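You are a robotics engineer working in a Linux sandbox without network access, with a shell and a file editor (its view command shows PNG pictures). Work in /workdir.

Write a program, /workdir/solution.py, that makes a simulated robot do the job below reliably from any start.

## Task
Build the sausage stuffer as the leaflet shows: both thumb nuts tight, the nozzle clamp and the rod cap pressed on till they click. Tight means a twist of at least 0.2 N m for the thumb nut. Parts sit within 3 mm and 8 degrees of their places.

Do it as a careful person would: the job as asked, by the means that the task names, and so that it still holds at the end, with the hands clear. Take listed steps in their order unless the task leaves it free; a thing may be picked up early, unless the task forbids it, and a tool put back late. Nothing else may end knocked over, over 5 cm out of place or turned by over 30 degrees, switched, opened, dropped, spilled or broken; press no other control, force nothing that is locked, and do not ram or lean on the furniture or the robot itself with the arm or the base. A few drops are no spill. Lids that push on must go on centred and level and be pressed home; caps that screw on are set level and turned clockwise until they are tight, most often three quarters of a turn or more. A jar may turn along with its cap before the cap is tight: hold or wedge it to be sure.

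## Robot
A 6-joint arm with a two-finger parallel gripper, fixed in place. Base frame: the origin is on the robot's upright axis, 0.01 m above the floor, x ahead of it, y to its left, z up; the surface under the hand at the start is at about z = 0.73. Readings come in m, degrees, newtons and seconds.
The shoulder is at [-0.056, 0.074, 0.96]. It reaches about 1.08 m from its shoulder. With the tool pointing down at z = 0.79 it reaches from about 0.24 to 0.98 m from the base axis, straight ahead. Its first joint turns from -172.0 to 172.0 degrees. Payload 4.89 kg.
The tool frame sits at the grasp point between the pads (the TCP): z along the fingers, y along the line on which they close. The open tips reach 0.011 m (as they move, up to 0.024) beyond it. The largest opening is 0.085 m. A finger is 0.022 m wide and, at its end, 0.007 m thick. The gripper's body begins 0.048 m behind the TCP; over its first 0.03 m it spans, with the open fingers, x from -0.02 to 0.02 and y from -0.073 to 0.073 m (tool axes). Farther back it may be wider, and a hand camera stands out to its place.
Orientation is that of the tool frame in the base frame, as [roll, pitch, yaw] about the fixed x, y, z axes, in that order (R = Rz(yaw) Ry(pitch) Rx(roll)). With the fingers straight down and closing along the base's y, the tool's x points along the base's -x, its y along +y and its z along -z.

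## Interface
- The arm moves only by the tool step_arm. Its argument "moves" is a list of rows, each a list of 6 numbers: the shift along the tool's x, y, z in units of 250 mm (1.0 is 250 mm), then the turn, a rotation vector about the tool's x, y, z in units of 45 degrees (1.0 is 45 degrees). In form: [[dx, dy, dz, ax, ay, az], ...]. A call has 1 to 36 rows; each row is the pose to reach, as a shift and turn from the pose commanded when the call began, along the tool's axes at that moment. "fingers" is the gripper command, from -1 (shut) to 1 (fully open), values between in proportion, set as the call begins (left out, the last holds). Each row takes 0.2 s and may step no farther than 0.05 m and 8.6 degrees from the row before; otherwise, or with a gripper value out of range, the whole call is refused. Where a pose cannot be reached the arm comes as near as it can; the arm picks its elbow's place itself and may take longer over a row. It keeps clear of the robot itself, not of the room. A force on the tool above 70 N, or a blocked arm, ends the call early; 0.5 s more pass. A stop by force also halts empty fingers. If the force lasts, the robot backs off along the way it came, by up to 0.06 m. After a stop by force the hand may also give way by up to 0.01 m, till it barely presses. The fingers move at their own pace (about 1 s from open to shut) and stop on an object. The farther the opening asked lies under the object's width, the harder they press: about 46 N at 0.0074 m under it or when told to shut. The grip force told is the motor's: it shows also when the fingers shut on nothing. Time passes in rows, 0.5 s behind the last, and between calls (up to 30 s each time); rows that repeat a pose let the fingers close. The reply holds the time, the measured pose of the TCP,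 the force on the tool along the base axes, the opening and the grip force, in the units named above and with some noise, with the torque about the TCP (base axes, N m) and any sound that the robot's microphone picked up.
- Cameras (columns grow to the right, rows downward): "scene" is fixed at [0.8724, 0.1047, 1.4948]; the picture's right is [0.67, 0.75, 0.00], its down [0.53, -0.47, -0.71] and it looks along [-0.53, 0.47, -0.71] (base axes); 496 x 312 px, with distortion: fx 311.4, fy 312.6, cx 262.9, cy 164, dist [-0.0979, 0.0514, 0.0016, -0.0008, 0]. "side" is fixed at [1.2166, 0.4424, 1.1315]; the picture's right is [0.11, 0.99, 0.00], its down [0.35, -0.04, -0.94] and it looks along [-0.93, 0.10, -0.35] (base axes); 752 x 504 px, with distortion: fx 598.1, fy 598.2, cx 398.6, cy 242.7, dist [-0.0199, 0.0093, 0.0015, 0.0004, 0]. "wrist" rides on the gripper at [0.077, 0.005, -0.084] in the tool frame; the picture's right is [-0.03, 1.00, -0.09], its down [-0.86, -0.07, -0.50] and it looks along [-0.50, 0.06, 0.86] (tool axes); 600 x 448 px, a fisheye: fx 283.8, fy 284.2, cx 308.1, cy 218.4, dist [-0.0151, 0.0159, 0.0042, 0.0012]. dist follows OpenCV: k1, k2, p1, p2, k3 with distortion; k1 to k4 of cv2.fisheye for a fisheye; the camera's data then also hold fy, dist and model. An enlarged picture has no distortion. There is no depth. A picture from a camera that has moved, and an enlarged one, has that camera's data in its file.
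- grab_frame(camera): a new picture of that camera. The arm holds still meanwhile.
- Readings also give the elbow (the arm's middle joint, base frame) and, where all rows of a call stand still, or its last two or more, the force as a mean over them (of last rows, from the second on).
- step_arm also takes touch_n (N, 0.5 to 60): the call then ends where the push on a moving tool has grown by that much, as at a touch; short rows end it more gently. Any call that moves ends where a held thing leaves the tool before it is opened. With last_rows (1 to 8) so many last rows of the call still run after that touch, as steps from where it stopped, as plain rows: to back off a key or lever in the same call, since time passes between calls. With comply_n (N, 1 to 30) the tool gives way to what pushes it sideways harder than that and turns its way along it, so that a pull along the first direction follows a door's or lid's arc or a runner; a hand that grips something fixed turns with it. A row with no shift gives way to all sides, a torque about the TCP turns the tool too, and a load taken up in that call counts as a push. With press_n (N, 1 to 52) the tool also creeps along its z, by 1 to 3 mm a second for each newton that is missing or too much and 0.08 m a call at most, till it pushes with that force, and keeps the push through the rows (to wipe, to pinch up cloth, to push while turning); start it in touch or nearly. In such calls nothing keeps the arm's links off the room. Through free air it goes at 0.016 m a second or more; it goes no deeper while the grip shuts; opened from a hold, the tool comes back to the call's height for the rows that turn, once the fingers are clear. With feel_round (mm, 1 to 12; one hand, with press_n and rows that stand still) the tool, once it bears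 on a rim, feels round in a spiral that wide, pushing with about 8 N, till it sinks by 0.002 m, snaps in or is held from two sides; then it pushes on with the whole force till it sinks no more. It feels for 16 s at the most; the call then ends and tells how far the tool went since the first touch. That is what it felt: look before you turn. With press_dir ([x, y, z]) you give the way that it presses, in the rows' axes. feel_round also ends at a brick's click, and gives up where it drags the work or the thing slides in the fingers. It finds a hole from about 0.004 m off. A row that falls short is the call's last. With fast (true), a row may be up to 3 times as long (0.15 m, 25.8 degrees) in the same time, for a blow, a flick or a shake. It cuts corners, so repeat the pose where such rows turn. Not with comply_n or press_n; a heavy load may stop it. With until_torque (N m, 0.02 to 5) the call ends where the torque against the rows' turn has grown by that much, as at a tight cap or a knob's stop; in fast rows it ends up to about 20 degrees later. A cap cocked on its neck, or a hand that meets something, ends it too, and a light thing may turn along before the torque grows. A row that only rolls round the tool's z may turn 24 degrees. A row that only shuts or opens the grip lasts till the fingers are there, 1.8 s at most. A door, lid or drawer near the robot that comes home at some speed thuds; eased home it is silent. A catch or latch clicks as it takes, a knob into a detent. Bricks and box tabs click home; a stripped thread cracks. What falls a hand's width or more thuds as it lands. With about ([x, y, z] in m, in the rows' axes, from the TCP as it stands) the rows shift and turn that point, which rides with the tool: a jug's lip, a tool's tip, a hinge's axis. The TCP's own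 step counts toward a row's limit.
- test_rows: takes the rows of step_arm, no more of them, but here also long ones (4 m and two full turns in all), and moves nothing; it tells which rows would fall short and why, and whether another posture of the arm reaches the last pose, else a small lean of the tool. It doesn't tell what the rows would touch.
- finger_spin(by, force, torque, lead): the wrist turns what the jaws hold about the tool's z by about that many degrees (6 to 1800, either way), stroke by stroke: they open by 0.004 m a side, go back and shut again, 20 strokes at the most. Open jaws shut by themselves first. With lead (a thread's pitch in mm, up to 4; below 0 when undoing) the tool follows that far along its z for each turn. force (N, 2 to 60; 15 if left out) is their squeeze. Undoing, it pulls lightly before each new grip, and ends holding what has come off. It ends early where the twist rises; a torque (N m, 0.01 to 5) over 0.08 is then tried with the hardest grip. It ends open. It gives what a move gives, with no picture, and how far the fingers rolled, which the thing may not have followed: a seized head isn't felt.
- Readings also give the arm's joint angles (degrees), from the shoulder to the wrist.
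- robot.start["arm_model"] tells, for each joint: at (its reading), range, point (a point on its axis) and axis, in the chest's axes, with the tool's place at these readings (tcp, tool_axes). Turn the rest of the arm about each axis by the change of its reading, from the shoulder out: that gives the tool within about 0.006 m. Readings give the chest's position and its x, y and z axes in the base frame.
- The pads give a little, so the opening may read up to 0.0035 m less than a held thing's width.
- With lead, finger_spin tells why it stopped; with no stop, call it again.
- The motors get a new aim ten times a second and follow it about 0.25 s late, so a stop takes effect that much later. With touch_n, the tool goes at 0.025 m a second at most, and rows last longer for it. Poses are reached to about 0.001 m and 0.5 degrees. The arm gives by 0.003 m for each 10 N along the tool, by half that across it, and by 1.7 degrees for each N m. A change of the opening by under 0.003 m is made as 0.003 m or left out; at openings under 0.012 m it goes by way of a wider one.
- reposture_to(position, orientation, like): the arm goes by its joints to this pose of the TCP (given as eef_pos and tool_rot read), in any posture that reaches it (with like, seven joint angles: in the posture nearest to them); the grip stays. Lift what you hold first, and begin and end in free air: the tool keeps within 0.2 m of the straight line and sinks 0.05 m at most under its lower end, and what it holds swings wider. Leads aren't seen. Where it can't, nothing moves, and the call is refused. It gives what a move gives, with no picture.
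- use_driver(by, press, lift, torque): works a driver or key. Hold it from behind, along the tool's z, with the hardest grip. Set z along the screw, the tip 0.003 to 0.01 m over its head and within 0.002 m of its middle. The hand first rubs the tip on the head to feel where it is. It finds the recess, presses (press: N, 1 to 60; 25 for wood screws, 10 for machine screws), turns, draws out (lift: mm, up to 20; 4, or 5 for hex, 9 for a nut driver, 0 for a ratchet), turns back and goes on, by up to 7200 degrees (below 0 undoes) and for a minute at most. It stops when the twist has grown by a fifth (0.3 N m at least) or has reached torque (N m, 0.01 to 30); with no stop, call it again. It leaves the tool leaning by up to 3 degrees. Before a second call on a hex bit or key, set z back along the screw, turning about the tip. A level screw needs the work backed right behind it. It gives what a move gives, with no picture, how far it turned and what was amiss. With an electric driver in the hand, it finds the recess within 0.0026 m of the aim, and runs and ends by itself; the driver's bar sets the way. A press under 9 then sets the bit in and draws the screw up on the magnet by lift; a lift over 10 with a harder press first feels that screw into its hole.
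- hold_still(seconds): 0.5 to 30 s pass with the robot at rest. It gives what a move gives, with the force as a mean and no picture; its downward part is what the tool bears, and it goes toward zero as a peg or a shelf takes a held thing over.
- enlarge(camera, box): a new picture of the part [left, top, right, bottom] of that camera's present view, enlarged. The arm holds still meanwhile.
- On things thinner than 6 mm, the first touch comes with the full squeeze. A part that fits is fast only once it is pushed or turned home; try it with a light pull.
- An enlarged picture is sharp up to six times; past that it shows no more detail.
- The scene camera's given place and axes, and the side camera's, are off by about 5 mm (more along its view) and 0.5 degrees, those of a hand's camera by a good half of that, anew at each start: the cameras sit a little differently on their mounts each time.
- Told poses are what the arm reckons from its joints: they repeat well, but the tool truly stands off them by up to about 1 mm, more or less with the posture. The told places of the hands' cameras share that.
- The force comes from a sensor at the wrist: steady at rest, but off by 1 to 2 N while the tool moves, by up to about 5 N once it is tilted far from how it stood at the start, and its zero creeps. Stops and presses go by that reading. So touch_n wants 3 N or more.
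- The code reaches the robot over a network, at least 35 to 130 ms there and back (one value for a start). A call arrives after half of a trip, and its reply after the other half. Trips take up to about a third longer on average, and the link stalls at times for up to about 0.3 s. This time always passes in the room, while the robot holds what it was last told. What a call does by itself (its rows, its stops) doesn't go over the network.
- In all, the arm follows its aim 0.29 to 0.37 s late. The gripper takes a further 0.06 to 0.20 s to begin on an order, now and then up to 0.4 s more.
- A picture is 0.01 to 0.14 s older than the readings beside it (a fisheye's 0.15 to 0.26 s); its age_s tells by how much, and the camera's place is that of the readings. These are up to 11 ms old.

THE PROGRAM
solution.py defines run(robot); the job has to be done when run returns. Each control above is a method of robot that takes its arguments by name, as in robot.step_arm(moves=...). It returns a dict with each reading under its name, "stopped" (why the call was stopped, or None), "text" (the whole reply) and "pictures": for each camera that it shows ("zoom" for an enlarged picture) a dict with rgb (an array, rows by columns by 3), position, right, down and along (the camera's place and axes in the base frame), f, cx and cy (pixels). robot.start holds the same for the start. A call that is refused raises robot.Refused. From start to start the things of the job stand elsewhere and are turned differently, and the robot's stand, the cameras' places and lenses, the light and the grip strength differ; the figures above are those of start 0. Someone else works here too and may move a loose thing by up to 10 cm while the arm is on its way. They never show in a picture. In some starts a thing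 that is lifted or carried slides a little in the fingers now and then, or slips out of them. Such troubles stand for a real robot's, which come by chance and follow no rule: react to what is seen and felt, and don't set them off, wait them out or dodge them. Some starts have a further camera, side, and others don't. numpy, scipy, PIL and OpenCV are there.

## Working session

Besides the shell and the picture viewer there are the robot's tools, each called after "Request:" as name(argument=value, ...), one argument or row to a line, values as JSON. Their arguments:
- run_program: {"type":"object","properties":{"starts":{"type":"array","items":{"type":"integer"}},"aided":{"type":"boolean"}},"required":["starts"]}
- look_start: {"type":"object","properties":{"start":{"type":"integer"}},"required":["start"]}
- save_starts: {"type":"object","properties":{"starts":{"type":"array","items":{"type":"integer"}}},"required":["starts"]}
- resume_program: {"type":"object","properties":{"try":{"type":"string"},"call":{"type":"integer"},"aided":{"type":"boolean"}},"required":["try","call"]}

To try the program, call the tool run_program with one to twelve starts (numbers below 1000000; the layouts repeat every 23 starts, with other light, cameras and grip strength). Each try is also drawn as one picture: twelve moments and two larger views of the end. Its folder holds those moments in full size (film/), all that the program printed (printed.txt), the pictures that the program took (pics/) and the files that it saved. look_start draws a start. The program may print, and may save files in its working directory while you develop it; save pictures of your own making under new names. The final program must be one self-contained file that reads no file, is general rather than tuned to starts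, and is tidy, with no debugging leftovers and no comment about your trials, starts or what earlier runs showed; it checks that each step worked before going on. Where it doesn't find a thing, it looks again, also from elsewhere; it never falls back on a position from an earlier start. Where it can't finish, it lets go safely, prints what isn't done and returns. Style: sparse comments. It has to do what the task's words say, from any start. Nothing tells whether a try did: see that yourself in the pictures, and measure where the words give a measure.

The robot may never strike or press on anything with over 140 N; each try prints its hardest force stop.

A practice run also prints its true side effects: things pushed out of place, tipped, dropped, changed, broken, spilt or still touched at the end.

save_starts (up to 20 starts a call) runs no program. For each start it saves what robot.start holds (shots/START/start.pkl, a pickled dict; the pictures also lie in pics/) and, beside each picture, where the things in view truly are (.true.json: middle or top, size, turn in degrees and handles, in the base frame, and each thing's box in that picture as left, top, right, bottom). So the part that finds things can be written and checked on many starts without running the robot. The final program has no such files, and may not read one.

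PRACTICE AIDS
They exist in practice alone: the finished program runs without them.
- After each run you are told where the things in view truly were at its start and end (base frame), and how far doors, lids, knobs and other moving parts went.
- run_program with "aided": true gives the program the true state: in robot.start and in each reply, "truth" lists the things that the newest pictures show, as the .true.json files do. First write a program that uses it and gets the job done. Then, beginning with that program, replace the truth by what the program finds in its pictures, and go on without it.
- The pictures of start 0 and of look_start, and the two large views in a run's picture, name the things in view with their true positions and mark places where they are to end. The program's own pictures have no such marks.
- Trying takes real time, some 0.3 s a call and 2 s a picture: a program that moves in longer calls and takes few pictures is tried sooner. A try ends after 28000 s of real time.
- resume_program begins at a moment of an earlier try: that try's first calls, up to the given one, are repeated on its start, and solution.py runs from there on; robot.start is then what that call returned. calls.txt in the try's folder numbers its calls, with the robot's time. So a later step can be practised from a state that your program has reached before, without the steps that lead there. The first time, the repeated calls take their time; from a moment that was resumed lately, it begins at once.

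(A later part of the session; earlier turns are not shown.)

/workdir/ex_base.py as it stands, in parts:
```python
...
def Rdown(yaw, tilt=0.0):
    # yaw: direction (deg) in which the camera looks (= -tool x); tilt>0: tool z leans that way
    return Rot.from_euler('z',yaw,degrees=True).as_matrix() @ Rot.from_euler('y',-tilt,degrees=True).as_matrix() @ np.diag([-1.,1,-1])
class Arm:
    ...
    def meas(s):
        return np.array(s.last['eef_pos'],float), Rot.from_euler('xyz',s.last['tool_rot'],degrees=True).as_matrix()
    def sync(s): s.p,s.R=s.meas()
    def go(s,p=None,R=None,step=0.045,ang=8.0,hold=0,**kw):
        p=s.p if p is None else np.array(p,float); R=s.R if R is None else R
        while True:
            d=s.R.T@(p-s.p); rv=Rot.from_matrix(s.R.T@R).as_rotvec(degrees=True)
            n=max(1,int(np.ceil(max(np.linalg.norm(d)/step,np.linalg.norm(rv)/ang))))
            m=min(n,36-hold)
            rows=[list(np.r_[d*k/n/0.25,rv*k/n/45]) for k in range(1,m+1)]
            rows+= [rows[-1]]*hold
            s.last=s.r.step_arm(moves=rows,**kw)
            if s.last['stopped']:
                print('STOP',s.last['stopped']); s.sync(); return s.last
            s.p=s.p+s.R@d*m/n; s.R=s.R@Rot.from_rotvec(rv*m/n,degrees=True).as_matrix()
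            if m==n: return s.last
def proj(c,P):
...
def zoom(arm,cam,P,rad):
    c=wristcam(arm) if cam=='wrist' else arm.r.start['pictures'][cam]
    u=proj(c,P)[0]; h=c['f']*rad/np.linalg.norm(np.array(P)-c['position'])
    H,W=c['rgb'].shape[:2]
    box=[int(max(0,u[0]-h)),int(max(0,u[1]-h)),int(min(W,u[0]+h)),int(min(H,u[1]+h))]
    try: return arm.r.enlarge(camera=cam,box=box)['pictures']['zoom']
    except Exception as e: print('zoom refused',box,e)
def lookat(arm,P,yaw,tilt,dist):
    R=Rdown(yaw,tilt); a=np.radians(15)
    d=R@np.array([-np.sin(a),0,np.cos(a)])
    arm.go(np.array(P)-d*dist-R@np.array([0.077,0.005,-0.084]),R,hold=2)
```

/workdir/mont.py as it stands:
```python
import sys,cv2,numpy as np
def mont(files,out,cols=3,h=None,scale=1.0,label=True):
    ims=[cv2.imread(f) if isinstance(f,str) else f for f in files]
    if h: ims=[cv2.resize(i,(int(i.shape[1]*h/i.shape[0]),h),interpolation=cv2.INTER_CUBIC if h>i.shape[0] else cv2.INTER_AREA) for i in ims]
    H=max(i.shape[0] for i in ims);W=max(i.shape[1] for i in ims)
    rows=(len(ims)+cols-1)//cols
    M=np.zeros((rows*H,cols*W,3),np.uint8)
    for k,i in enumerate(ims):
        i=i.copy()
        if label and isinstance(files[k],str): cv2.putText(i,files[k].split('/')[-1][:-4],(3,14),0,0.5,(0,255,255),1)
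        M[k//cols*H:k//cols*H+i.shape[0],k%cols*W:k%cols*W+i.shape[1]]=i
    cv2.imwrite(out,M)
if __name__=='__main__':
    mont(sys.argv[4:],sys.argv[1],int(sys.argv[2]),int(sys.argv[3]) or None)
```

```bash
cd /workdir; cat ex_base.py > solution.py; cat >> solution.py <<'EOF'
def run(robot):
    a=Arm(robot); D=[]
    def keep(tag,z): D.append(dict(tag=tag,cam=z,p=a.meas()[0],R=a.meas()[1],q=a.last['joint angles'],w=a.last['gripper_width']))
    G=np.array([0.72,0.45,1.0])
    for yaw,f in((-5,1),(-5,0),(-5,-1),(85,-1),(175,-0.5)):
        a.go(G,Rdown(yaw),hold=8,fingers=f)
        keep('grip',zoom(a,'side',G+[0,0,0.07],0.11)); keep('tip',zoom(a,'side',G+[0,0,0.01],0.045))
        keep('own',robot.grab_frame(camera='wrist')['pictures']['wrist'])
    a.go(fingers=1,hold=5)
    B=np.array([0.365,0.62,0.78])
    for yaw,tilt in ((95,-15),(95,0),(5,0),(185,0),(-85,0),(95,30),(5,30),(185,30)):
        a.go([a.p[0],a.p[1],1.0])
        a.go([0.365,0.58,1.0],Rdown(50,0))
        a.go(None,Rdown(yaw,0))
        lookat(a,B,yaw,tilt,0.31)
        keep('base',zoom(a,'wrist',B,0.14))
        keep('base2',zoom(a,'wrist',B+[0,-0.04,-0.01],0.045))
    P=dict(gasket=[0.197,0.692,0.749,.06],barrel=[0.085,0.701,0.784,.075],disc=[0.048,0.563,0.747,.045],white=[0.092,0.508,0.777,.05],blue=[0.064,0.445,0.777,.05],yellow=[0.16,0.426,0.768,.05],
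      palm=[0.206,0.53,0.747,.04],buffer=[0.267,0.458,0.745,.025],clamp=[0.443,0.52,0.745,.045],washer=[0.514,0.508,0.748,.025],sleeve=[0.63,0.523,0.774,.05],bush=[0.691,0.529,0.749,.028],cap=[0.685,0.57,0.746,.03],nut=[0.745,0.478,0.737,.03],
      yoke=[0.579,0.632,0.752,.1],seal=[0.64,0.73,0.75,.05],piston=[0.521,0.718,0.80,.11])
    for n,v in P.items():
        yaws=((60,-15),(150,20),(0,35)) if v[0]<0.4 else ((90,-15),(30,20),(150,35))
        for yaw,tilt in yaws:
            a.go([a.p[0],a.p[1],0.98])
            R=Rdown(yaw,tilt); al=np.radians(15); d=R@np.array([-np.sin(al),0,np.cos(al)])
            dist=0.33 if n in('piston','seal','yoke') else 0.26
            p=np.array(v[:3])-d*dist-R@np.array([0.077,0.005,-0.084])
            a.go([p[0],p[1],max(0.98,p[2])],R); a.go(p,hold=2)
            keep(n,zoom(a,'wrist',v[:3],v[3]))
    pickle.dump(D,open('views.pkl','wb'))
EOF
```

```text
(no output)
```

Request:
run_program(
  starts=[0],
)

```text
start 0: the program ran to its end; ended at 384 s after 273 calls; force stops 3, the hardest at 95 N; side effects: none; picture: runs/005_start0/film.png
truly, at the start (base frame, m): barrel gasket middle [0.197, 0.692, 0.749], turned 5.0 degrees; stuffer piston middle [0.521, 0.718, 0.816], turned 50.0 degrees; piston seal middle [0.64, 0.73, 0.75], turned 5.0 degrees; piston disc middle [0.048, 0.563, 0.747], turned -92.0 degrees; steel barrel middle [0.085, 0.701, 0.784], turned -52.0 degrees; spacer sleeve middle [0.63, 0.523, 0.774], turned 62.0 degrees; spacer sleeve middle [0.341, 0.436, 0.766], turned -27.0 degrees; stuffer yoke middle [0.579, 0.632, 0.752], turned 178.0 degrees; guide bush middle [0.691, 0.529, 0.749], turned 176.0 degrees; steel washer middle [0.514, 0.508, 0.748], turned 5.0 degrees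; steel washer middle [0.565, 0.514, 0.748], turned -168.0 degrees; rubber buffer middle [0.267, 0.458, 0.745], turned 6.0 degrees; palm grip middle [0.206, 0.53, 0.747], turned 137.0 degrees; white nozzle middle [0.092, 0.508, 0.777], turned 75.0 degrees; yellow nozzle middle [0.16, 0.426, 0.768], turned -14.0 degrees; blue nozzle middle [0.064, 0.445, 0.777], turned -3.0 degrees
truly, at the end (base frame, m): barrel gasket middle [0.226, 0.689, 0.749], turned 6.0 degrees; stuffer piston middle [0.549, 0.723, 0.816], turned 51.0 degrees; piston seal middle [0.668, 0.738, 0.75], turned 6.0 degrees; piston disc middle [0.081, 0.557, 0.747], turned -91.0 degrees; steel barrel middle [0.115, 0.686, 0.784], turned -50.0 degrees; spacer sleeve middle [0.625, 0.538, 0.748], turned 78.0 degrees; spacer sleeve middle [0.341, 0.436, 0.766], turned -27.0 degrees; stuffer yoke middle [0.61, 0.639, 0.752], turned 179.0 degrees; guide bush middle [0.724, 0.538, 0.749], turned 177.0 degrees; steel washer middle [0.547, 0.513, 0.748], turned 6.0 degrees; steel washer middle [0.598, 0.521, 0.748], turned -166.0 degrees; rubber buffer middle [0.302, 0.457, 0.745], turned 7.0 degrees; palm grip middle [0.238, 0.528, 0.747], turned 138.0 degrees; white nozzle middle [0.125, 0.503, 0.777], turned 77.0 degrees; yellow nozzle middle [0.161, 0.421, 0.768], turned -15.0 degrees; blue nozzle middle [0.099, 0.439, 0.777], turned -2.0 degrees
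zoom refused [250, 0, 309, -66] -66 is not a number from 0 to 448
zoom refused [391, 0, 422, -71] -71 is not a number from 0 to 448
zoom refused [0, 0, -75, -159] -75 is not a number from 0 to 600
zoom refused [534, 0, 569, -51] -51 is not a number from 0 to 448
zoom refused [24, 0, 68, -671] -671 is not a number from 0 to 448
zoom refused [735, 0, 600, -314] 735 is not a number from 0 to 600
zoom refused [611, 0, 600, -460] 611 is not a number from 0 to 600
zoom refused [0, 0, -1605, -734] -1605 is not a number from 0 to 600
zoom refused [2230, 0, 600, -756] 2230 is not a number from 0 to 600
zoom refused [2374, 0, 600, -1467] 2374 is not a number from 0 to 600
STOP stopped in row 4: the force on the tool passed its limit at 88 N (the readings are from after the stop); the commanded pose is now the measured one
zoom refused [0, 2673, -4484, 448] 2673 is not a number from 0 to 448
STOP stopped in row 5: the force on the tool passed its limit at 91 N (the readings are from after the stop); the commanded pose is now the measured one
STOP stopped in row 5: the force on the tool passed its limit at 95 N (the readings are from after the stop); the commanded pose is now the measured one
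```

```bash
cd /workdir; python3 -c "
import pickle,numpy as np
D=pickle.load(open('runs/005_start0/views.pkl','rb'))
for i,d in enumerate(D):
    if d['tag'] not in('tip','own','base2'): print(i,d['tag'],d['cam'] is not None,d['p'],d['q'])
" | head -40; sed -n 40,50p runs/005_start0/calls.txt; grep -v -E "s (enlarge|step_arm|grab_frame)$" runs/005_start0/calls.txt | head
```

```text
0 grip True [0.7199 0.4496 0.9994] [24.5, 44.1, 0.0, 49.3, 93.4, 89.8, 29.6]
3 grip True [0.7199 0.4496 0.9993] [24.5, 44.1, 0.0, 49.3, 93.4, 89.8, 29.6]
6 grip True [0.7199 0.4496 0.9994] [24.5, 44.1, 0.0, 49.3, 93.4, 89.8, 29.6]
9 grip True [0.7202 0.4497 0.9998] [24.6, 44.4, 0.0, 48.7, 92.8, 90.0, -60.1]
12 grip True [0.7202 0.4496 0.9997] [24.6, 44.3, 0.0, 48.9, 93.1, 90.1, -150.3]
15 base True [0.3657 0.6734 0.9885] [58.1, 43.7, 0.0, 49.8, 81.5, 98.9, -36.0]
17 base True [0.3699 0.6169 0.9949] [52.1, 27.8, 0.0, 76.8, 104.5, 90.0, -42.8]
19 base True [0.3625 0.6146 0.9951] [52.5, 27.0, 0.0, 77.9, 104.9, 89.9, 47.5]
21 base True [0.3677 0.6252 0.9947] [52.7, 28.8, 0.0, 75.3, 103.9, 90.0, -132.3]
23 base True [0.3598 0.6227 0.995 ] [53.1, 27.8, 0.0, 76.8, 104.7, 89.9, 138.1]
25 base True [0.3801 0.5102 0.9651] [34.5, 10.8, 0.0, 115.2, 141.8, 64.2, -56.9]
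27 base True [0.2555 0.6049 0.9647] [69.9, 21.2, 0.0, 100.3, 135.0, 116.9, 61.7]
29 base True [0.4747 0.6343 0.9649] [41.1, 54.3, 0.0, 34.5, 63.7, 72.9, -147.8]
31 gasket True [0.2279 0.7349 0.9076] [66.3, 49.0, 0.0, 51.6, 85.7, 88.3, 6.4]
32 gasket True [0.2415 0.6722 0.9091] [56.7, 31.3, 0.0, 86.8, 116.9, 69.9, -93.4]
33 gasket True [0.1097 0.687  0.891 ] [86.2, 36.5, 0.0, 87.0, 126.1, 124.8, 85.4]
34 barrel True [0.116  0.7437 0.9432] [74.1, 46.1, 0.0, 51.6, 83.1, 86.3, 13.8]
35 barrel True [0.129  0.6809 0.9444] [65.7, 26.4, 0.0, 89.7, 118.2, 69.9, -83.9]
36 barrel True [-0.0027  0.6962  0.9267] [95.5, 37.3, 0.0, 77.7, 111.1, 124.8, 96.5]
37 disc True [0.0787 0.6065 0.9057] [74.0, 27.9, 0.0, 88.0, 101.4, 86.4, 13.7]
38 disc True [0.0923 0.5434 0.9079] [63.2, 11.8, 0.0, 116.4, 129.2, 70.1, -86.6]
39 disc True [-0.04    0.558   0.8897] [100.4, 25.8, 0.0, 102.3, 120.7, 124.4, 102.7]
40 white True [0.1225 0.5514 0.9357] [68.5, 20.0, 0.0, 94.7, 99.9, 87.7, 8.4]
41 white True [0.1364 0.4883 0.9377] [55.1, 3.2, 0.0, 120.2, 121.8, 69.9, -95.3]
42 white True [0.0046 0.5032 0.9195] [96.7, 15.7, 0.0, 112.6, 123.5, 124.7, 98.2]
43 blue True [0.0949 0.4883 0.936 ] [68.9, 11.6, 0.0, 105.9, 102.7, 87.8, 8.7]
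44 blue True [0.1082 0.4252 0.9377] [53.2, -6.7, 0.0, 129.5, 120.2, 70.1, -97.4]
45 blue True [0.0951 0.4179 0.9215] [54.6, -11.2, 0.0, 140.7, 140.3, 70.8, -67.8]
46 yellow True [-0.0434  0.5796  0.8781] [96.5, 29.3, 0.0, 94.0, 111.3, 113.6, -85.3]
47 yellow True [-0.002   0.6243  0.8799] [87.8, 41.6, 0.0, 69.6, 82.5, 101.6, -175.2]
48 yellow True [0.0501 0.5004 0.8908] [69.0, 5.7, 0.0, 134.4, 158.8, 77.0, -49.5]
49 palm False [-0.1554  0.5678  0.833 ] [106.9, 36.7, 0.0, 88.3, 108.1, 112.6, -69.2]
50 palm True [-0.1077  0.6097  0.8383] [96.0, 44.8, 0.0, 70.0, 85.2, 97.3, -168.6]
51 palm True [-0.0567  0.4866  0.8493] [83.9, 12.7, 0.0, 137.0, 171.2, 82.0, -35.0]
52 buffer False [-0.1207  0.6548  0.8252] [102.4, 44.7, 0.0, 75.5, 105.4, 113.9, -74.4]
53 buffer True [-0.0729  0.6973  0.8307] [92.9, 56.7, 0.0, 48.9, 76.4, 98.7, -171.3]
54 buffer False [-0.0214  0.5738  0.8416] [80.7, 21.7, 0.0, 124.7, 167.3, 80.8, -38.1]
55 clamp False [-0.2514  0.7492  0.7841] [109.8, 63.2, 0.0, 46.3, 100.0, 113.0, -98.7]
56 clamp False [-0.1615  0.7512  0.8036] [94.9, 48.9, 0.0, 71.7, 123.0, 84.8, -53.7]
57 clamp False [-0.1608  0.7892  0.7804] [92.4, 68.5, 0.0, 33.2, 82.9, 77.2, -103.3]
40 47.3 s step_arm
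41 49.3 s step_arm
42 53.4 s step_arm
43 54.9 s step_arm
44 55.0 s enlarge
45 55.1 s enlarge
46 56.0 s step_arm
47 60.1 s step_arm
48 64.3 s step_arm
49 65.6 s step_arm
50 65.7 s enlarge
```

```bash
cd /workdir
python3 -c "
from mont import *
import pickle
D=pickle.load(open('runs/005_start0/views.pkl','rb'))
I=lambda i:D[i]['cam']['rgb'][...,::-1]
g=lambda im:(255*(im/255.)**0.6).astype('uint8')
mont([g(I(i))[:,126:626] for i in (0,3,6,9,12,1,7,10)],'v/a.png',4)
mont([g(I(i)) for i in (2,5,8)],'v/b.png',3)
"
```

```text
(no output)
```

View /workdir/v/a.png

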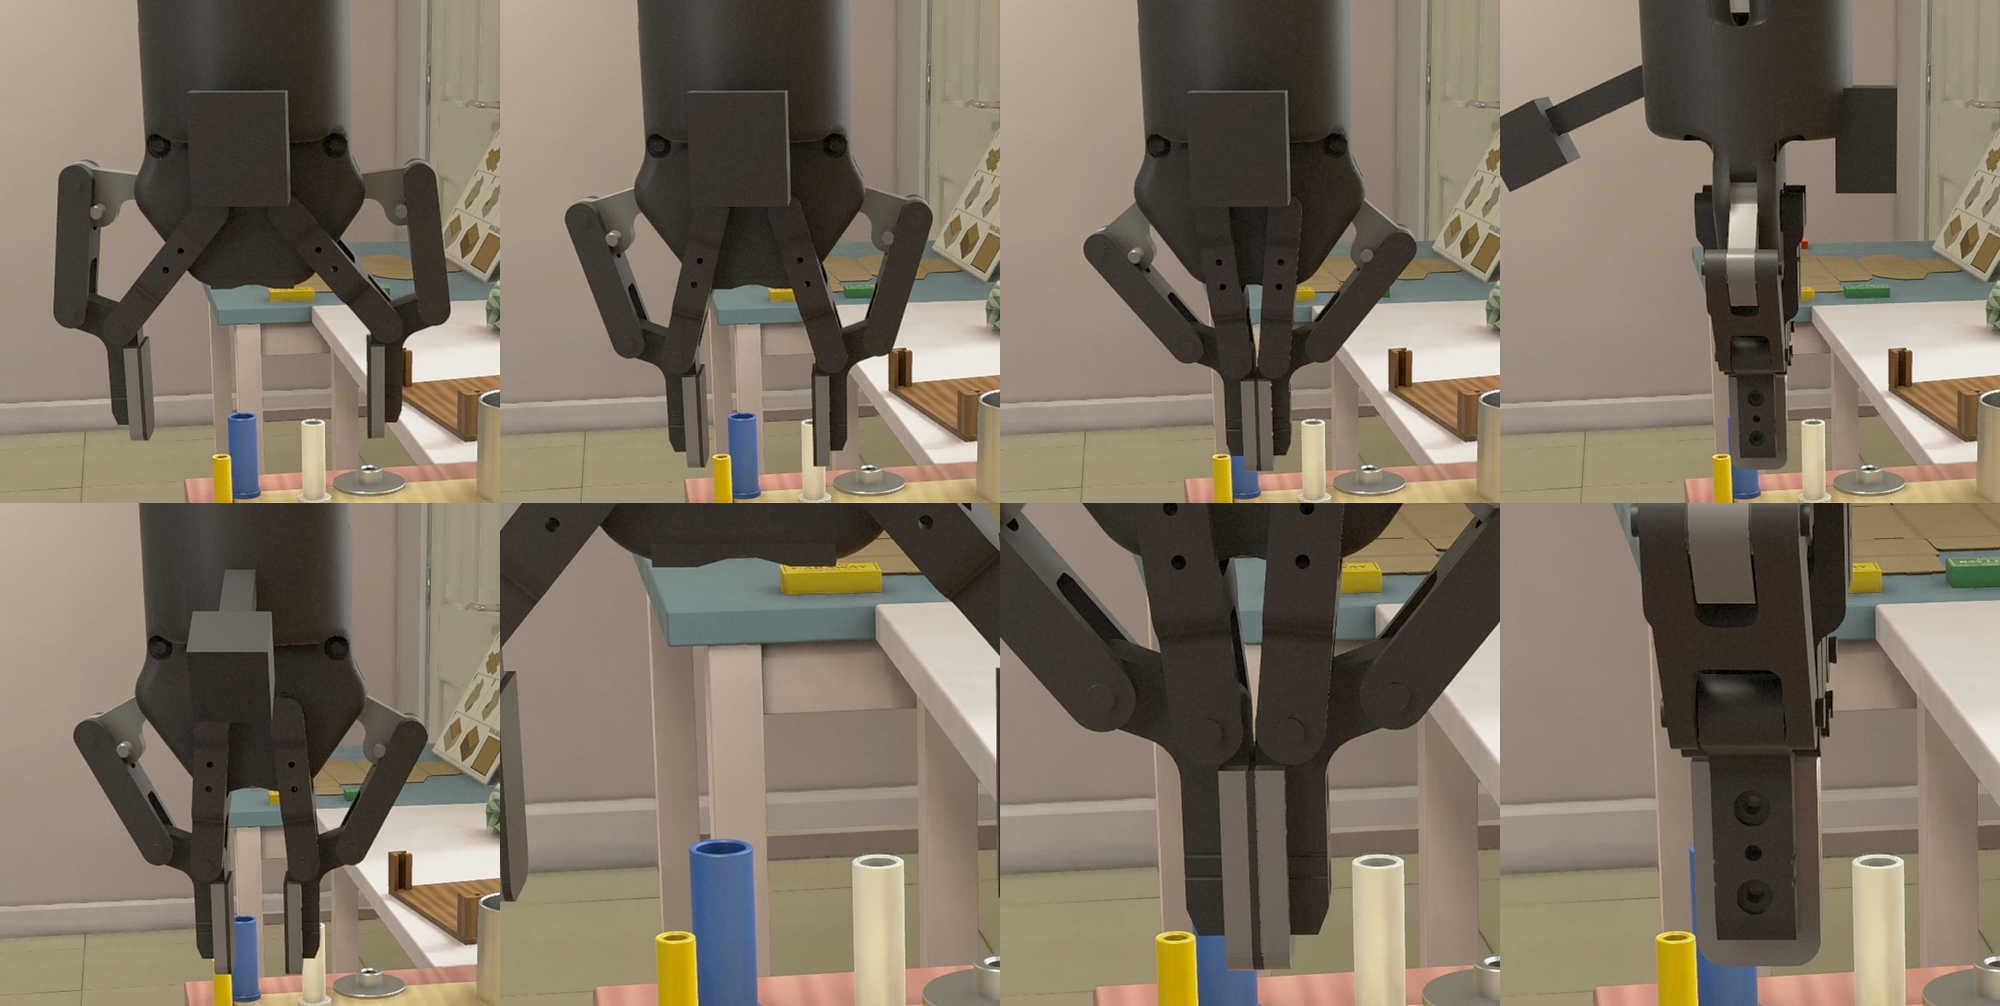

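View /workdir/v/b.png

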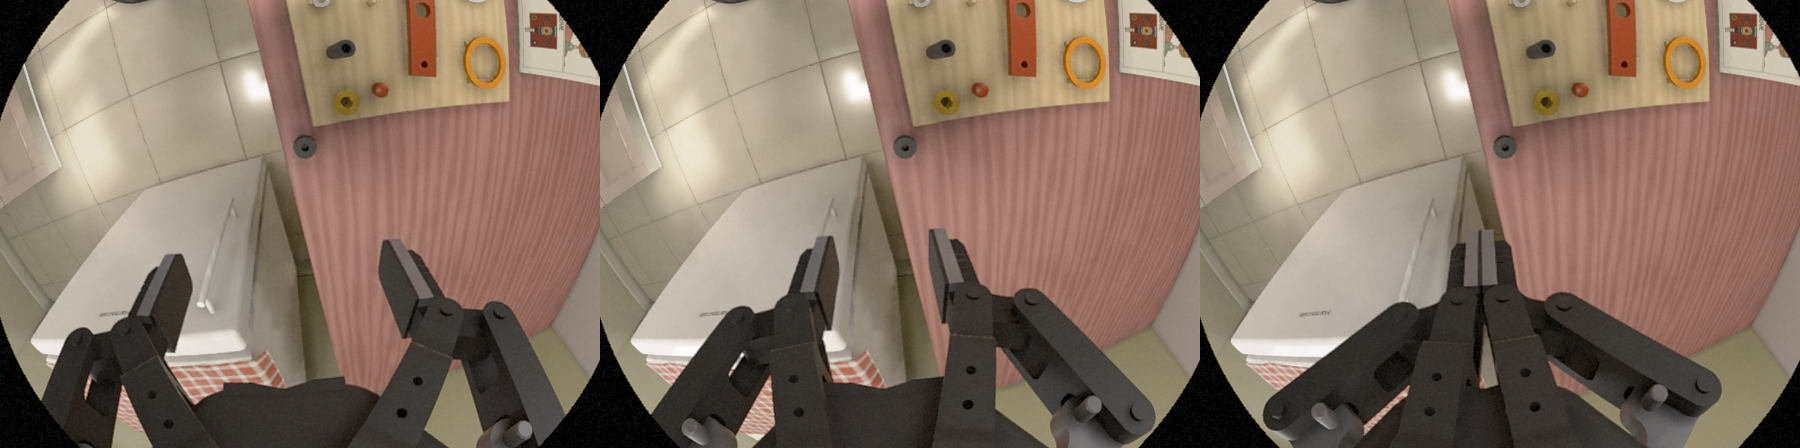

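```bash
cd /workdir; python3 - <<'EOF'
s=open('ex_base.py').read()
s=s.replace("            if m==n: return s.last","""            if np.linalg.norm(s.meas()[0]-s.p)>0.005 or Rot.from_matrix(s.meas()[1].T@s.R).magnitude()>0.03:
                print('SHORT',s.p,s.last['text']); s.sync(); return s.last
            if m==n: return s.last""")
open('ex_base.py','w').write(s)
EOF
cat ex_base.py > solution.py; cat >> solution.py <<'EOF'
def run(robot):
    a=Arm(robot); D=[]
    def keep(tag,z): D.append(dict(tag=tag,cam=z,p=a.meas()[0],R=a.meas()[1],q=a.last['joint angles'],w=a.last['gripper_width']))
    def test(p,R):
        d=a.R.T@(np.array(p)-a.p); rv=Rot.from_matrix(a.R.T@R).as_rotvec(degrees=True)
        t=time.time(); r=robot.test_rows(moves=[list(np.r_[d/0.25,rv/45])]); print(p,r,time.time()-t)
    test([0.3,0.5,1],Rdown(30)); test([-0.024,0.44,0.92],Rdown(0,35)); test([-0.024,0.44,0.98],Rdown(0,35)); test([1.1,0.5,0.9],Rdown(0)); test([0.166,0.415,1],Rdown(-150))
    for x,y in((0,0.4),(0,0.35),(0.1,0.3),(0.25,0.2)):
        for z in(0.76,1.0,1.15): test([x,y,z],Rdown(90))
    P=dict(blue=[0.064,0.445,0.777,.05],yellow=[0.16,0.426,0.768,.05],
      palm=[0.206,0.53,0.747,.04],buffer=[0.267,0.458,0.745,.025],clamp=[0.443,0.52,0.745,.045],washer=[0.514,0.508,0.748,.025],sleeve=[0.63,0.523,0.774,.05],bush=[0.691,0.529,0.749,.028],cap=[0.685,0.57,0.746,.03],nut=[0.745,0.478,0.737,.03],
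      yoke=[0.579,0.632,0.752,.1],seal=[0.64,0.73,0.75,.05],piston=[0.521,0.718,0.80,.11])
    for n,v in P.items():
        yaws=((60,-15),(150,20),(100,30)) if v[0]<0.4 else ((90,-15),(30,20),(130,35))
        for yaw,tilt in yaws:
            a.go([a.p[0],a.p[1],0.98])
            R=Rdown(yaw,tilt); al=np.radians(15); d=R@np.array([-np.sin(al),0,np.cos(al)])
            dist=0.33 if n in('piston','seal','yoke') else 0.25
            p=np.array(v[:3])-d*dist-R@np.array([0.077,0.005,-0.084])
            a.go([p[0],p[1],max(0.98,p[2])],R); a.go(p,hold=2)
            keep(n,zoom(a,'wrist',v[:3],v[3]))
    a.go([a.p[0],a.p[1],1.0])
    a.go([0.1,0.43,0.98],Rdown(150,20))
    a.go([-0.024,0.44,0.98],Rdown(0,35))
    pickle.dump(D,open('views.pkl','wb'))
EOF
```

```text
(no output)
```

Request:
run_program(
  starts=[0],
)

```text
start 0: the program ran to its end; ended at 215 s after 176 calls; force stops 0; side effects: none; picture: runs/006_start0/film.png
truly, at the start (base frame, m): barrel gasket middle [0.197, 0.692, 0.749], turned 5.0 degrees; stuffer piston middle [0.521, 0.718, 0.816], turned 50.0 degrees; piston seal middle [0.64, 0.73, 0.75], turned 5.0 degrees; piston disc middle [0.048, 0.563, 0.747], turned -92.0 degrees; steel barrel middle [0.085, 0.701, 0.784], turned -52.0 degrees; spacer sleeve middle [0.63, 0.523, 0.774], turned 62.0 degrees; spacer sleeve middle [0.341, 0.436, 0.766], turned -27.0 degrees; stuffer yoke middle [0.579, 0.632, 0.752], turned 178.0 degrees; guide bush middle [0.691, 0.529, 0.749], turned 176.0 degrees; steel washer middle [0.514, 0.508, 0.748], turned 5.0 degrees; steel washer middle [0.565, 0.514, 0.748], turned -168.0 degrees; rubber buffer middle [0.267, 0.458, 0.745], turned 6.0 degrees; palm grip middle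 [0.206, 0.53, 0.747], turned 137.0 degrees; white nozzle middle [0.092, 0.508, 0.777], turned 75.0 degrees; yellow nozzle middle [0.16, 0.426, 0.768], turned -14.0 degrees; blue nozzle middle [0.064, 0.445, 0.777], turned -3.0 degrees
truly, at the end (base frame, m): barrel gasket middle [0.197, 0.692, 0.749], turned 5.0 degrees; stuffer piston middle [0.521, 0.718, 0.816], turned 50.0 degrees; piston seal middle [0.64, 0.73, 0.75], turned 5.0 degrees; piston disc middle [0.048, 0.563, 0.747], turned -92.0 degrees; steel barrel middle [0.085, 0.701, 0.784], turned -52.0 degrees; spacer sleeve middle [0.63, 0.523, 0.774], turned 62.0 degrees; spacer sleeve middle [0.341, 0.436, 0.766], turned -27.0 degrees; stuffer yoke middle [0.579, 0.632, 0.752], turned 178.0 degrees; guide bush middle [0.691, 0.529, 0.749], turned 176.0 degrees; steel washer middle [0.514, 0.508, 0.748], turned 5.0 degrees; steel washer middle [0.565, 0.514, 0.748], turned -168.0 degrees; rubber buffer middle [0.267, 0.458, 0.745], turned 6.0 degrees; palm grip middle [0.206, 0.53, 0.747], turned 137.0 degrees; white nozzle middle [0.092, 0.508, 0.777], turned 75.0 degrees; yellow nozzle middle [0.16, 0.426, 0.768], turned -14.0 degrees; blue nozzle middle [0.064, 0.445, 0.777], turned -3.0 degrees
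01, -0.0001], [0.0001, 1.0, 0.0], [0.0001, 0.0, 1.0]]
SHORT [0.73481008 0.62478836 0.98      ] clock: 192.8
eef_pos: [0.732, 0.6242, 0.9581]
tool_rot: [179.3, 34.0, -59.6]
contact_force: [0.8, 0.2, -0.7]
wrist_torque: [-0.01, 0.13, 0.06]
gripper_width: 0.0852
grasp_force: 0.1
joint angles: [25.8, 74.9, 0.0, 1.1, 72.1, 56.1, -95.9]
elbow: [0.4259, 0.185, 1.0709]
out of reach, approached as far as the arm can: row 1 (row 1: joint 3 at its end (1 is at the shoulder); short by 0.022 m and 0.0 degrees)
joints allow a turn about the tool's z of: [270.0, -80.0]
chest position: [0.0002, 0.0001, 0.9601]
chest axes: [[1.0, 0.0, 0.0], [0.0, 1.0, 0.0], [0.0, 0.0, 1.0]]
SHORT [0.526      0.77063549 1.02893316] clock: 194.4
eef_pos: [0.6433, 0.6857, 0.9881]
tool_rot: [176.7, 13.2, -73.3]
contact_force: [0.6, 0.3, -0.6]
wrist_torque: [-0.03, 0.12, 0.04]
gripper_width: 0.0852
grasp_force: 0.0
joint angles: [37.4, 69.2, 0.0, 4.6, 75.4, 76.5, -69.5]
elbow: [0.3713, 0.247, 1.1111]
out of reach, approached as far as the arm can: row 4 (row 4: joint 3 at its end (1 is at the shoulder); short by 0.019 m and 4.0 degrees)
joints allow a turn about the tool's z of: [240.0, -100.0]
chest position: [0.0002, 0.0001, 0.9601]
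chest axes: [[1.0, 0.0002, 0.0], [-0.0002, 1.0, 0.0], [0.0, 0.0, 1.0]]
SHORT [0.526      0.77063549 1.02893316] clock: 196.8
eef_pos: [0.5335, 0.7625, 1.0254]
tool_rot: [176.8, 13.3, -73.3]
contact_force: [0.1, 0.1, -0.6]
wrist_torque: [0.01, 0.03, -0.01]
gripper_width: 0.0852
grasp_force: 0.0
joint angles: [46.0, 68.2, 0.0, 1.4, 73.4, 76.8, -60.7]
elbow: [0.329, 0.289, 1.1179]
out of reach, approached as far as the arm can: row 4 (row 4: joint 3 at its end (1 is at the shoulder); short by 0.01 m and 0.0 degrees)
joints allow a turn about the tool's z of: [230.0, -110.0]
chest position: [0.0002, 0.0001, 0.9601]
chest axes: [[1.0, 0.0, 0.0], [0.0, 1.0, 0.0], [0.0, 0.0, 1.0]]
SHORT [-0.024  0.44   0.98 ] clock: 214.8
eef_pos: [0.0724, 0.4335, 0.9801]
tool_rot: [-176.0, 22.5, -61.3]
contact_force: [0.2, 0.0, -0.4]
wrist_torque: [0.0, 0.05, 0.01]
gripper_width: 0.0852
grasp_force: 0.0
joint angles: [60.3, -16.1, 0.0, 135.5, 135.1, 73.3, -55.2]
elbow: [-0.004, -0.0989, 1.3679]
out of reach, approached as far as the arm can: row 5 (row 5: the arm would meet the robot's body; short by 0.005 m and 6.0 degrees)
joints allow a turn about the tool's z of: [230.0, -120.0]
chest position: [0.0002, 0.0001, 0.9601]
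chest axes: [[1.0, 0.0, 0.0], [0.0, 1.0, 0.0], [0.0, 0.0, 1.0]]
```

```bash
cd /workdir; head -17 runs/006_start0/printed.txt | cut -c1-330; python3 -c "
from mont import *
import pickle
D=pickle.load(open('runs/005_start0/views.pkl','rb'))[15:43]+pickle.load(open('runs/006_start0/views.pkl','rb'))
pickle.dump(D,open('views0.pkl','wb'))
I=lambda i:cv2.resize(D[i]['cam']['rgb'][::-1,::-1,::-1],(330,330),interpolation=cv2.INTER_AREA)
g=lambda im:(255*(im/255.)**0.8).astype('uint8')
idx=[i for i in range(16,len(D)) if (i-16)%3!=1 and D[i]['cam'] is not None]
mont([g(I(i)) for i in idx],'v/a.png',6)
"
```

```text
[0.3, 0.5, 1] {'stopped': None, 'text': 'every row is in reach', 'every row is in reach': '', 'pictures': {}} 0.11627650260925293
[-0.024, 0.44, 0.92] {'stopped': None, 'text': 'every row is in reach', 'every row is in reach': '', 'pictures': {}} 0.0826120376586914
[-0.024, 0.44, 0.98] {'stopped': None, 'text': 'every row is in reach', 'every row is in reach': '', 'pictures': {}} 0.08186602592468262
[1.1, 0.5, 0.9] {'stopped': None, 'text': 'would fall short: row 1 (row 1: joint 3 at its end (1 is at the shoulder); short by 0.279 m and 0.0 degrees; no clear posture reaches the last pose from here)', 'would fall short': 'row 1 (row 1: joint 3 at its end (1 is at the shoulder); short by 0.279 m and 0.0 degrees; no clear postu
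[0.166, 0.415, 1] {'stopped': None, 'text': 'would fall short: row 1 (row 1: joint 6 at its end (1 is at the shoulder); short by 0.002 m and 32.0 degrees; another posture of the arm reaches the last pose)', 'would fall short': 'row 1 (row 1: joint 6 at its end (1 is at the shoulder); short by 0.002 m and 32.0 degrees; another po
[0, 0.4, 0.76] {'stopped': None, 'text': 'every row is in reach', 'every row is in reach': '', 'pictures': {}} 0.0813138484954834
[0, 0.4, 1.0] {'stopped': None, 'text': 'every row is in reach', 'every row is in reach': '', 'pictures': {}} 0.08105111122131348
[0, 0.4, 1.15] {'stopped': None, 'text': "would fall short: row 1 (row 1: the arm would meet the robot's body; short by 0.06 m and 25.0 degrees; another posture of the arm reaches the last pose)", 'would fall short': "row 1 (row 1: the arm would meet the robot's body; short by 0.06 m and 25.0 degrees; another posture of the arm 
[0, 0.35, 0.76] {'stopped': None, 'text': 'every row is in reach', 'every row is in reach': '', 'pictures': {}} 0.0831141471862793
[0, 0.35, 1.0] {'stopped': None, 'text': "would fall short: row 1 (row 1: the arm would meet the robot's body; short by 0.071 m and 36.0 degrees; no clear posture reaches the last pose from here; it does with the tool turned by [-15.0, 0.0, 0.0] degrees about the base axes)", 'would fall short': "row 1 (row 1: the arm would meet
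[0, 0.35, 1.15] {'stopped': None, 'text': "would fall short: row 1 (row 1: the arm would meet the robot's body; short by 0.142 m and 56.0 degrees; another posture of the arm reaches the last pose)", 'would fall short': "row 1 (row 1: the arm would meet the robot's body; short by 0.142 m and 56.0 degrees; another posture of the a
[0.1, 0.3, 0.76] {'stopped': None, 'text': 'every row is in reach', 'every row is in reach': '', 'pictures': {}} 0.0826272964477539
[0.1, 0.3, 1.0] {'stopped': None, 'text': "would fall short: row 1 (row 1: the arm would meet the robot's body; short by 0.083 m and 56.0 degrees; no clear posture reaches the last pose from here; it does with the tool turned by [-21.0, -21.0, 0.0] degrees about the base axes)", 'would fall short': "row 1 (row 1: the arm would m
[0.1, 0.3, 1.15] {'stopped': None, 'text': "would fall short: row 1 (row 1: the arm would meet the robot's body; short by 0.138 m and 64.0 degrees; no clear posture reaches the last pose from here; it does with the tool turned by [0.0, -15.0, 0.0] degrees about the base axes)", 'would fall short': "row 1 (row 1: the arm would me
[0.25, 0.2, 0.76] {'stopped': None, 'text': 'every row is in reach', 'every row is in reach': '', 'pictures': {}} 0.0883336067199707
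[0.25, 0.2, 1.0] {'stopped': None, 'text': "would fall short: row 1 (row 1: the arm would meet the robot's body; short by 0.164 m and 64.0 degrees; another posture of the arm reaches the last pose)", 'would fall short': "row 1 (row 1: the arm would meet the robot's body; short by 0.164 m and 64.0 degrees; another posture of the 
[0.25, 0.2, 1.15] {'stopped': None, 'text': "would fall short: row 1 (row 1: the arm would meet the robot's body; short by 0.209 m and 69.0 degrees; another posture of the arm reaches the last pose)", 'would fall short': "row 1 (row 1: the arm would meet the robot's body; short by 0.209 m and 69.0 degrees; another posture of the
```

View /workdir/v/a.png

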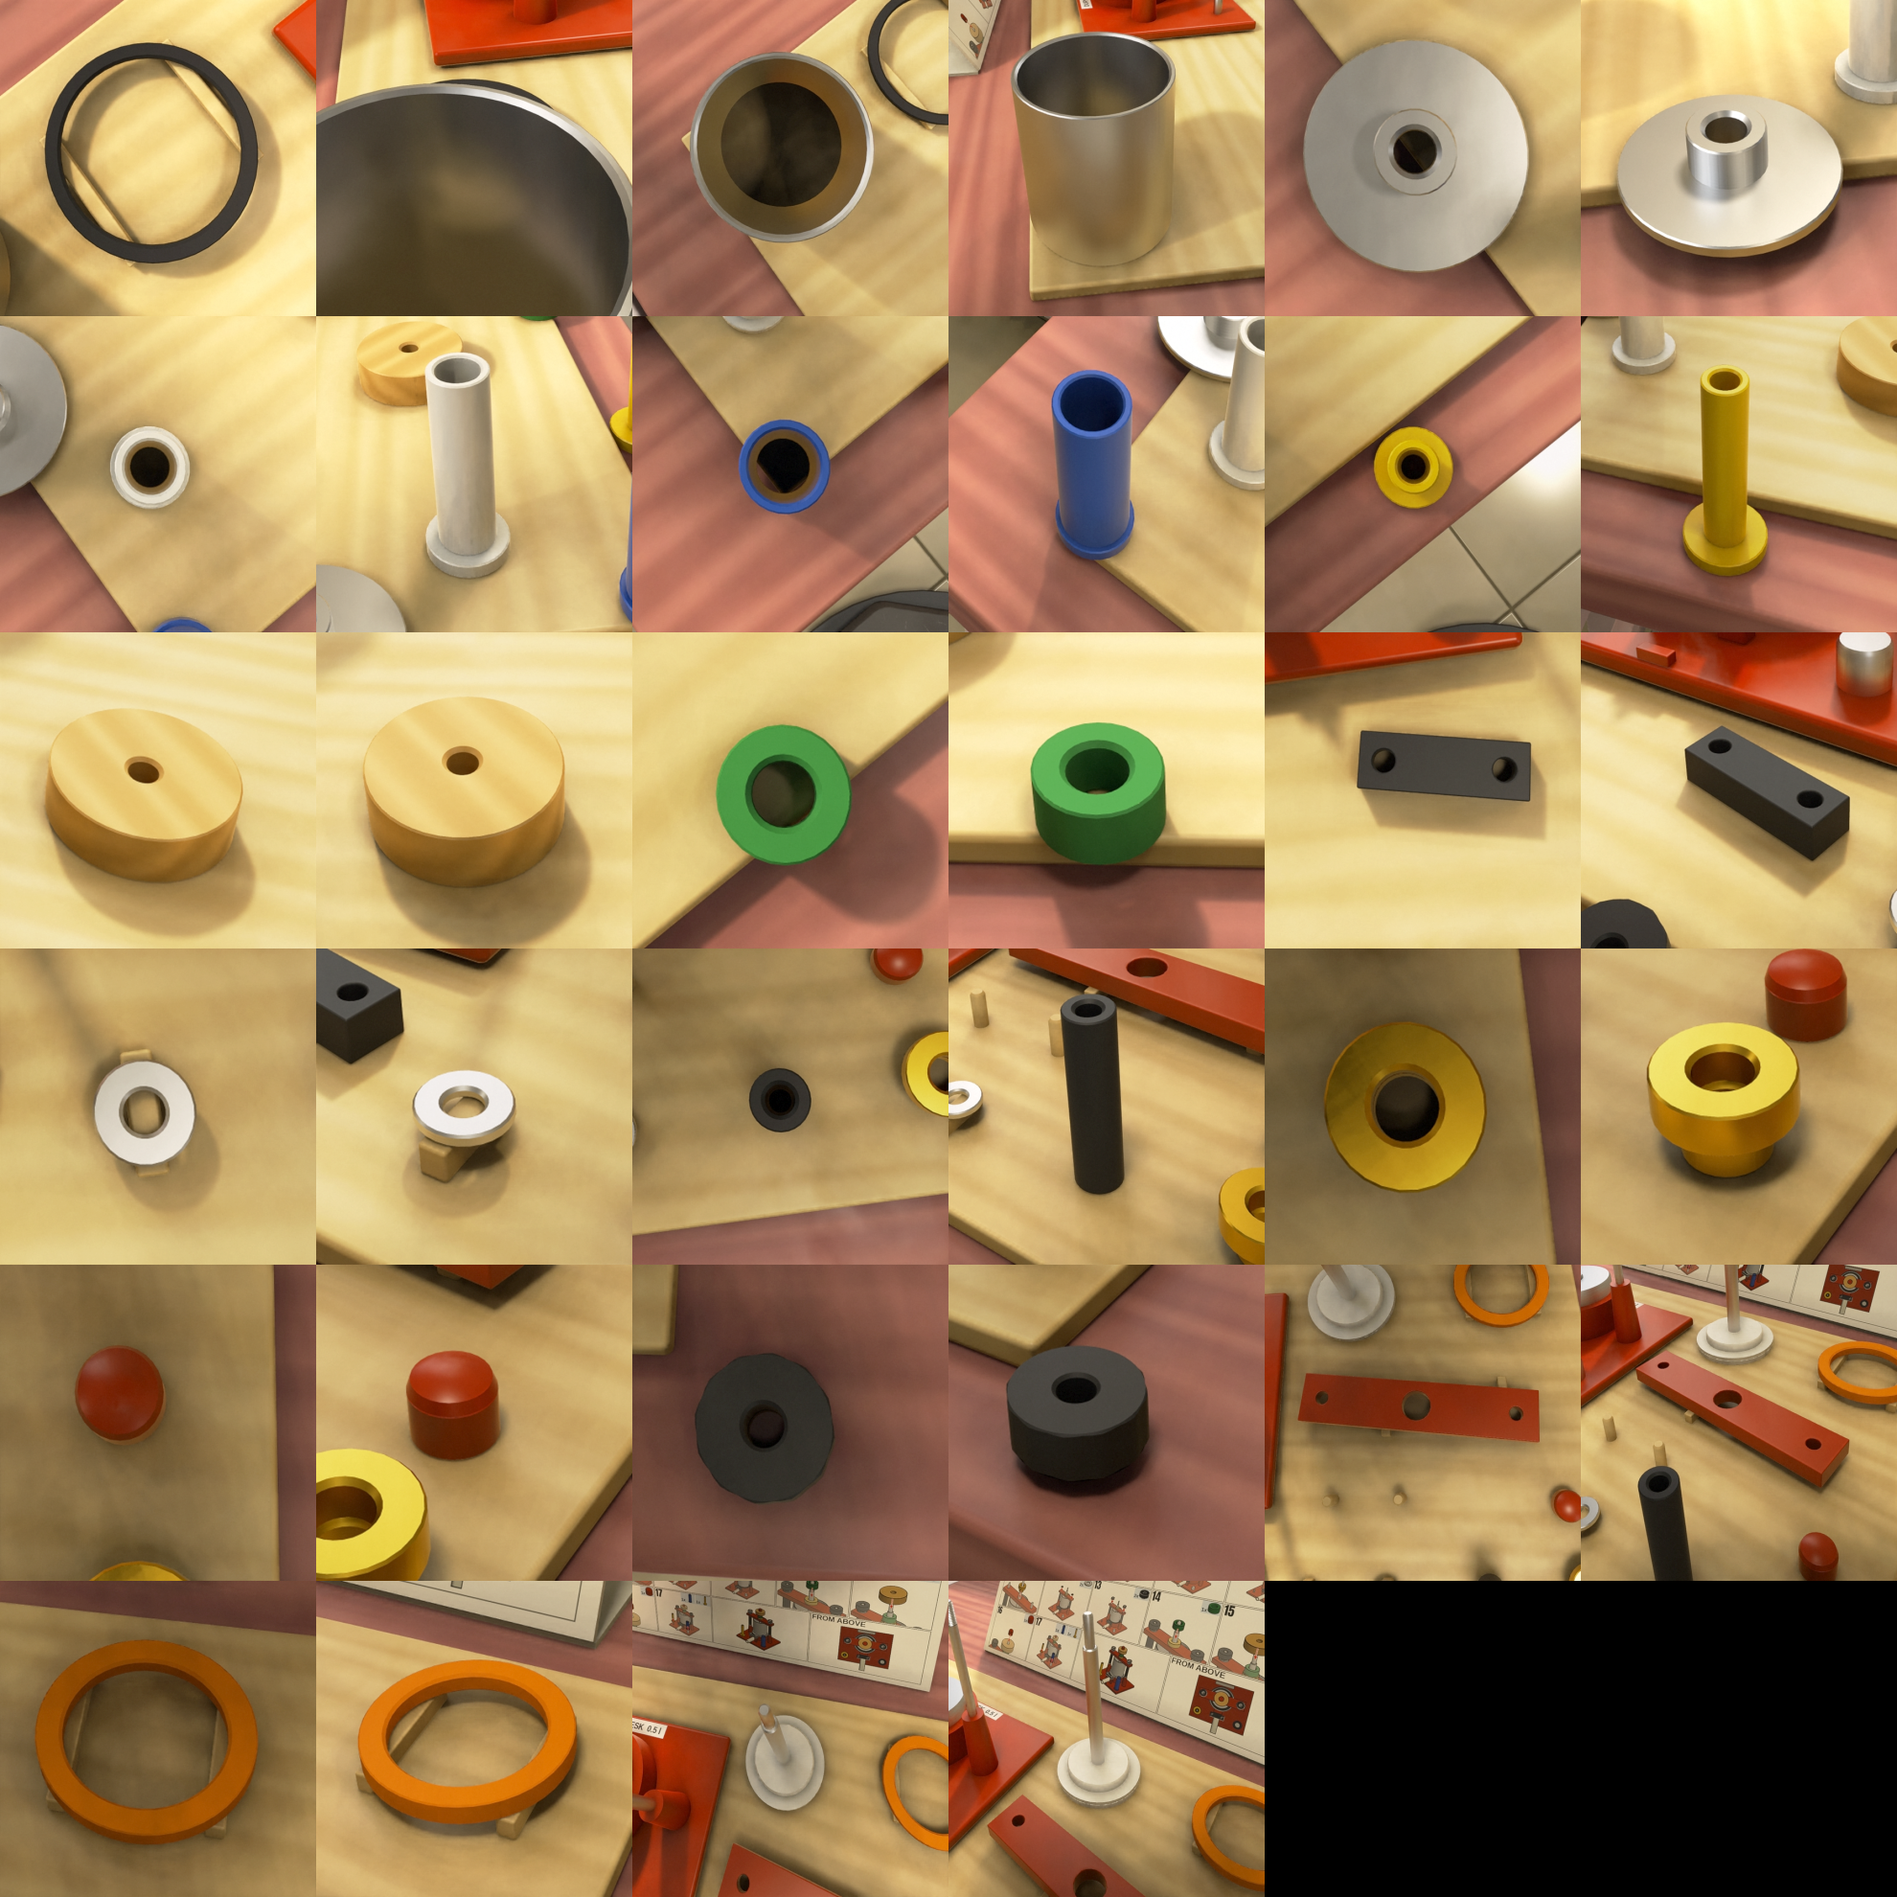

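```bash
cd /workdir
python3 -c "
from mont import *
import pickle
D=pickle.load(open('views0.pkl','rb'))
def I(i):
    im=cv2.resize(D[i]['cam']['rgb'][...,::-1],(900,900),interpolation=cv2.INTER_CUBIC)
    return im
mont([I(0),I(10)],'v/a.png',2)
"
```

```text
(no output)
```

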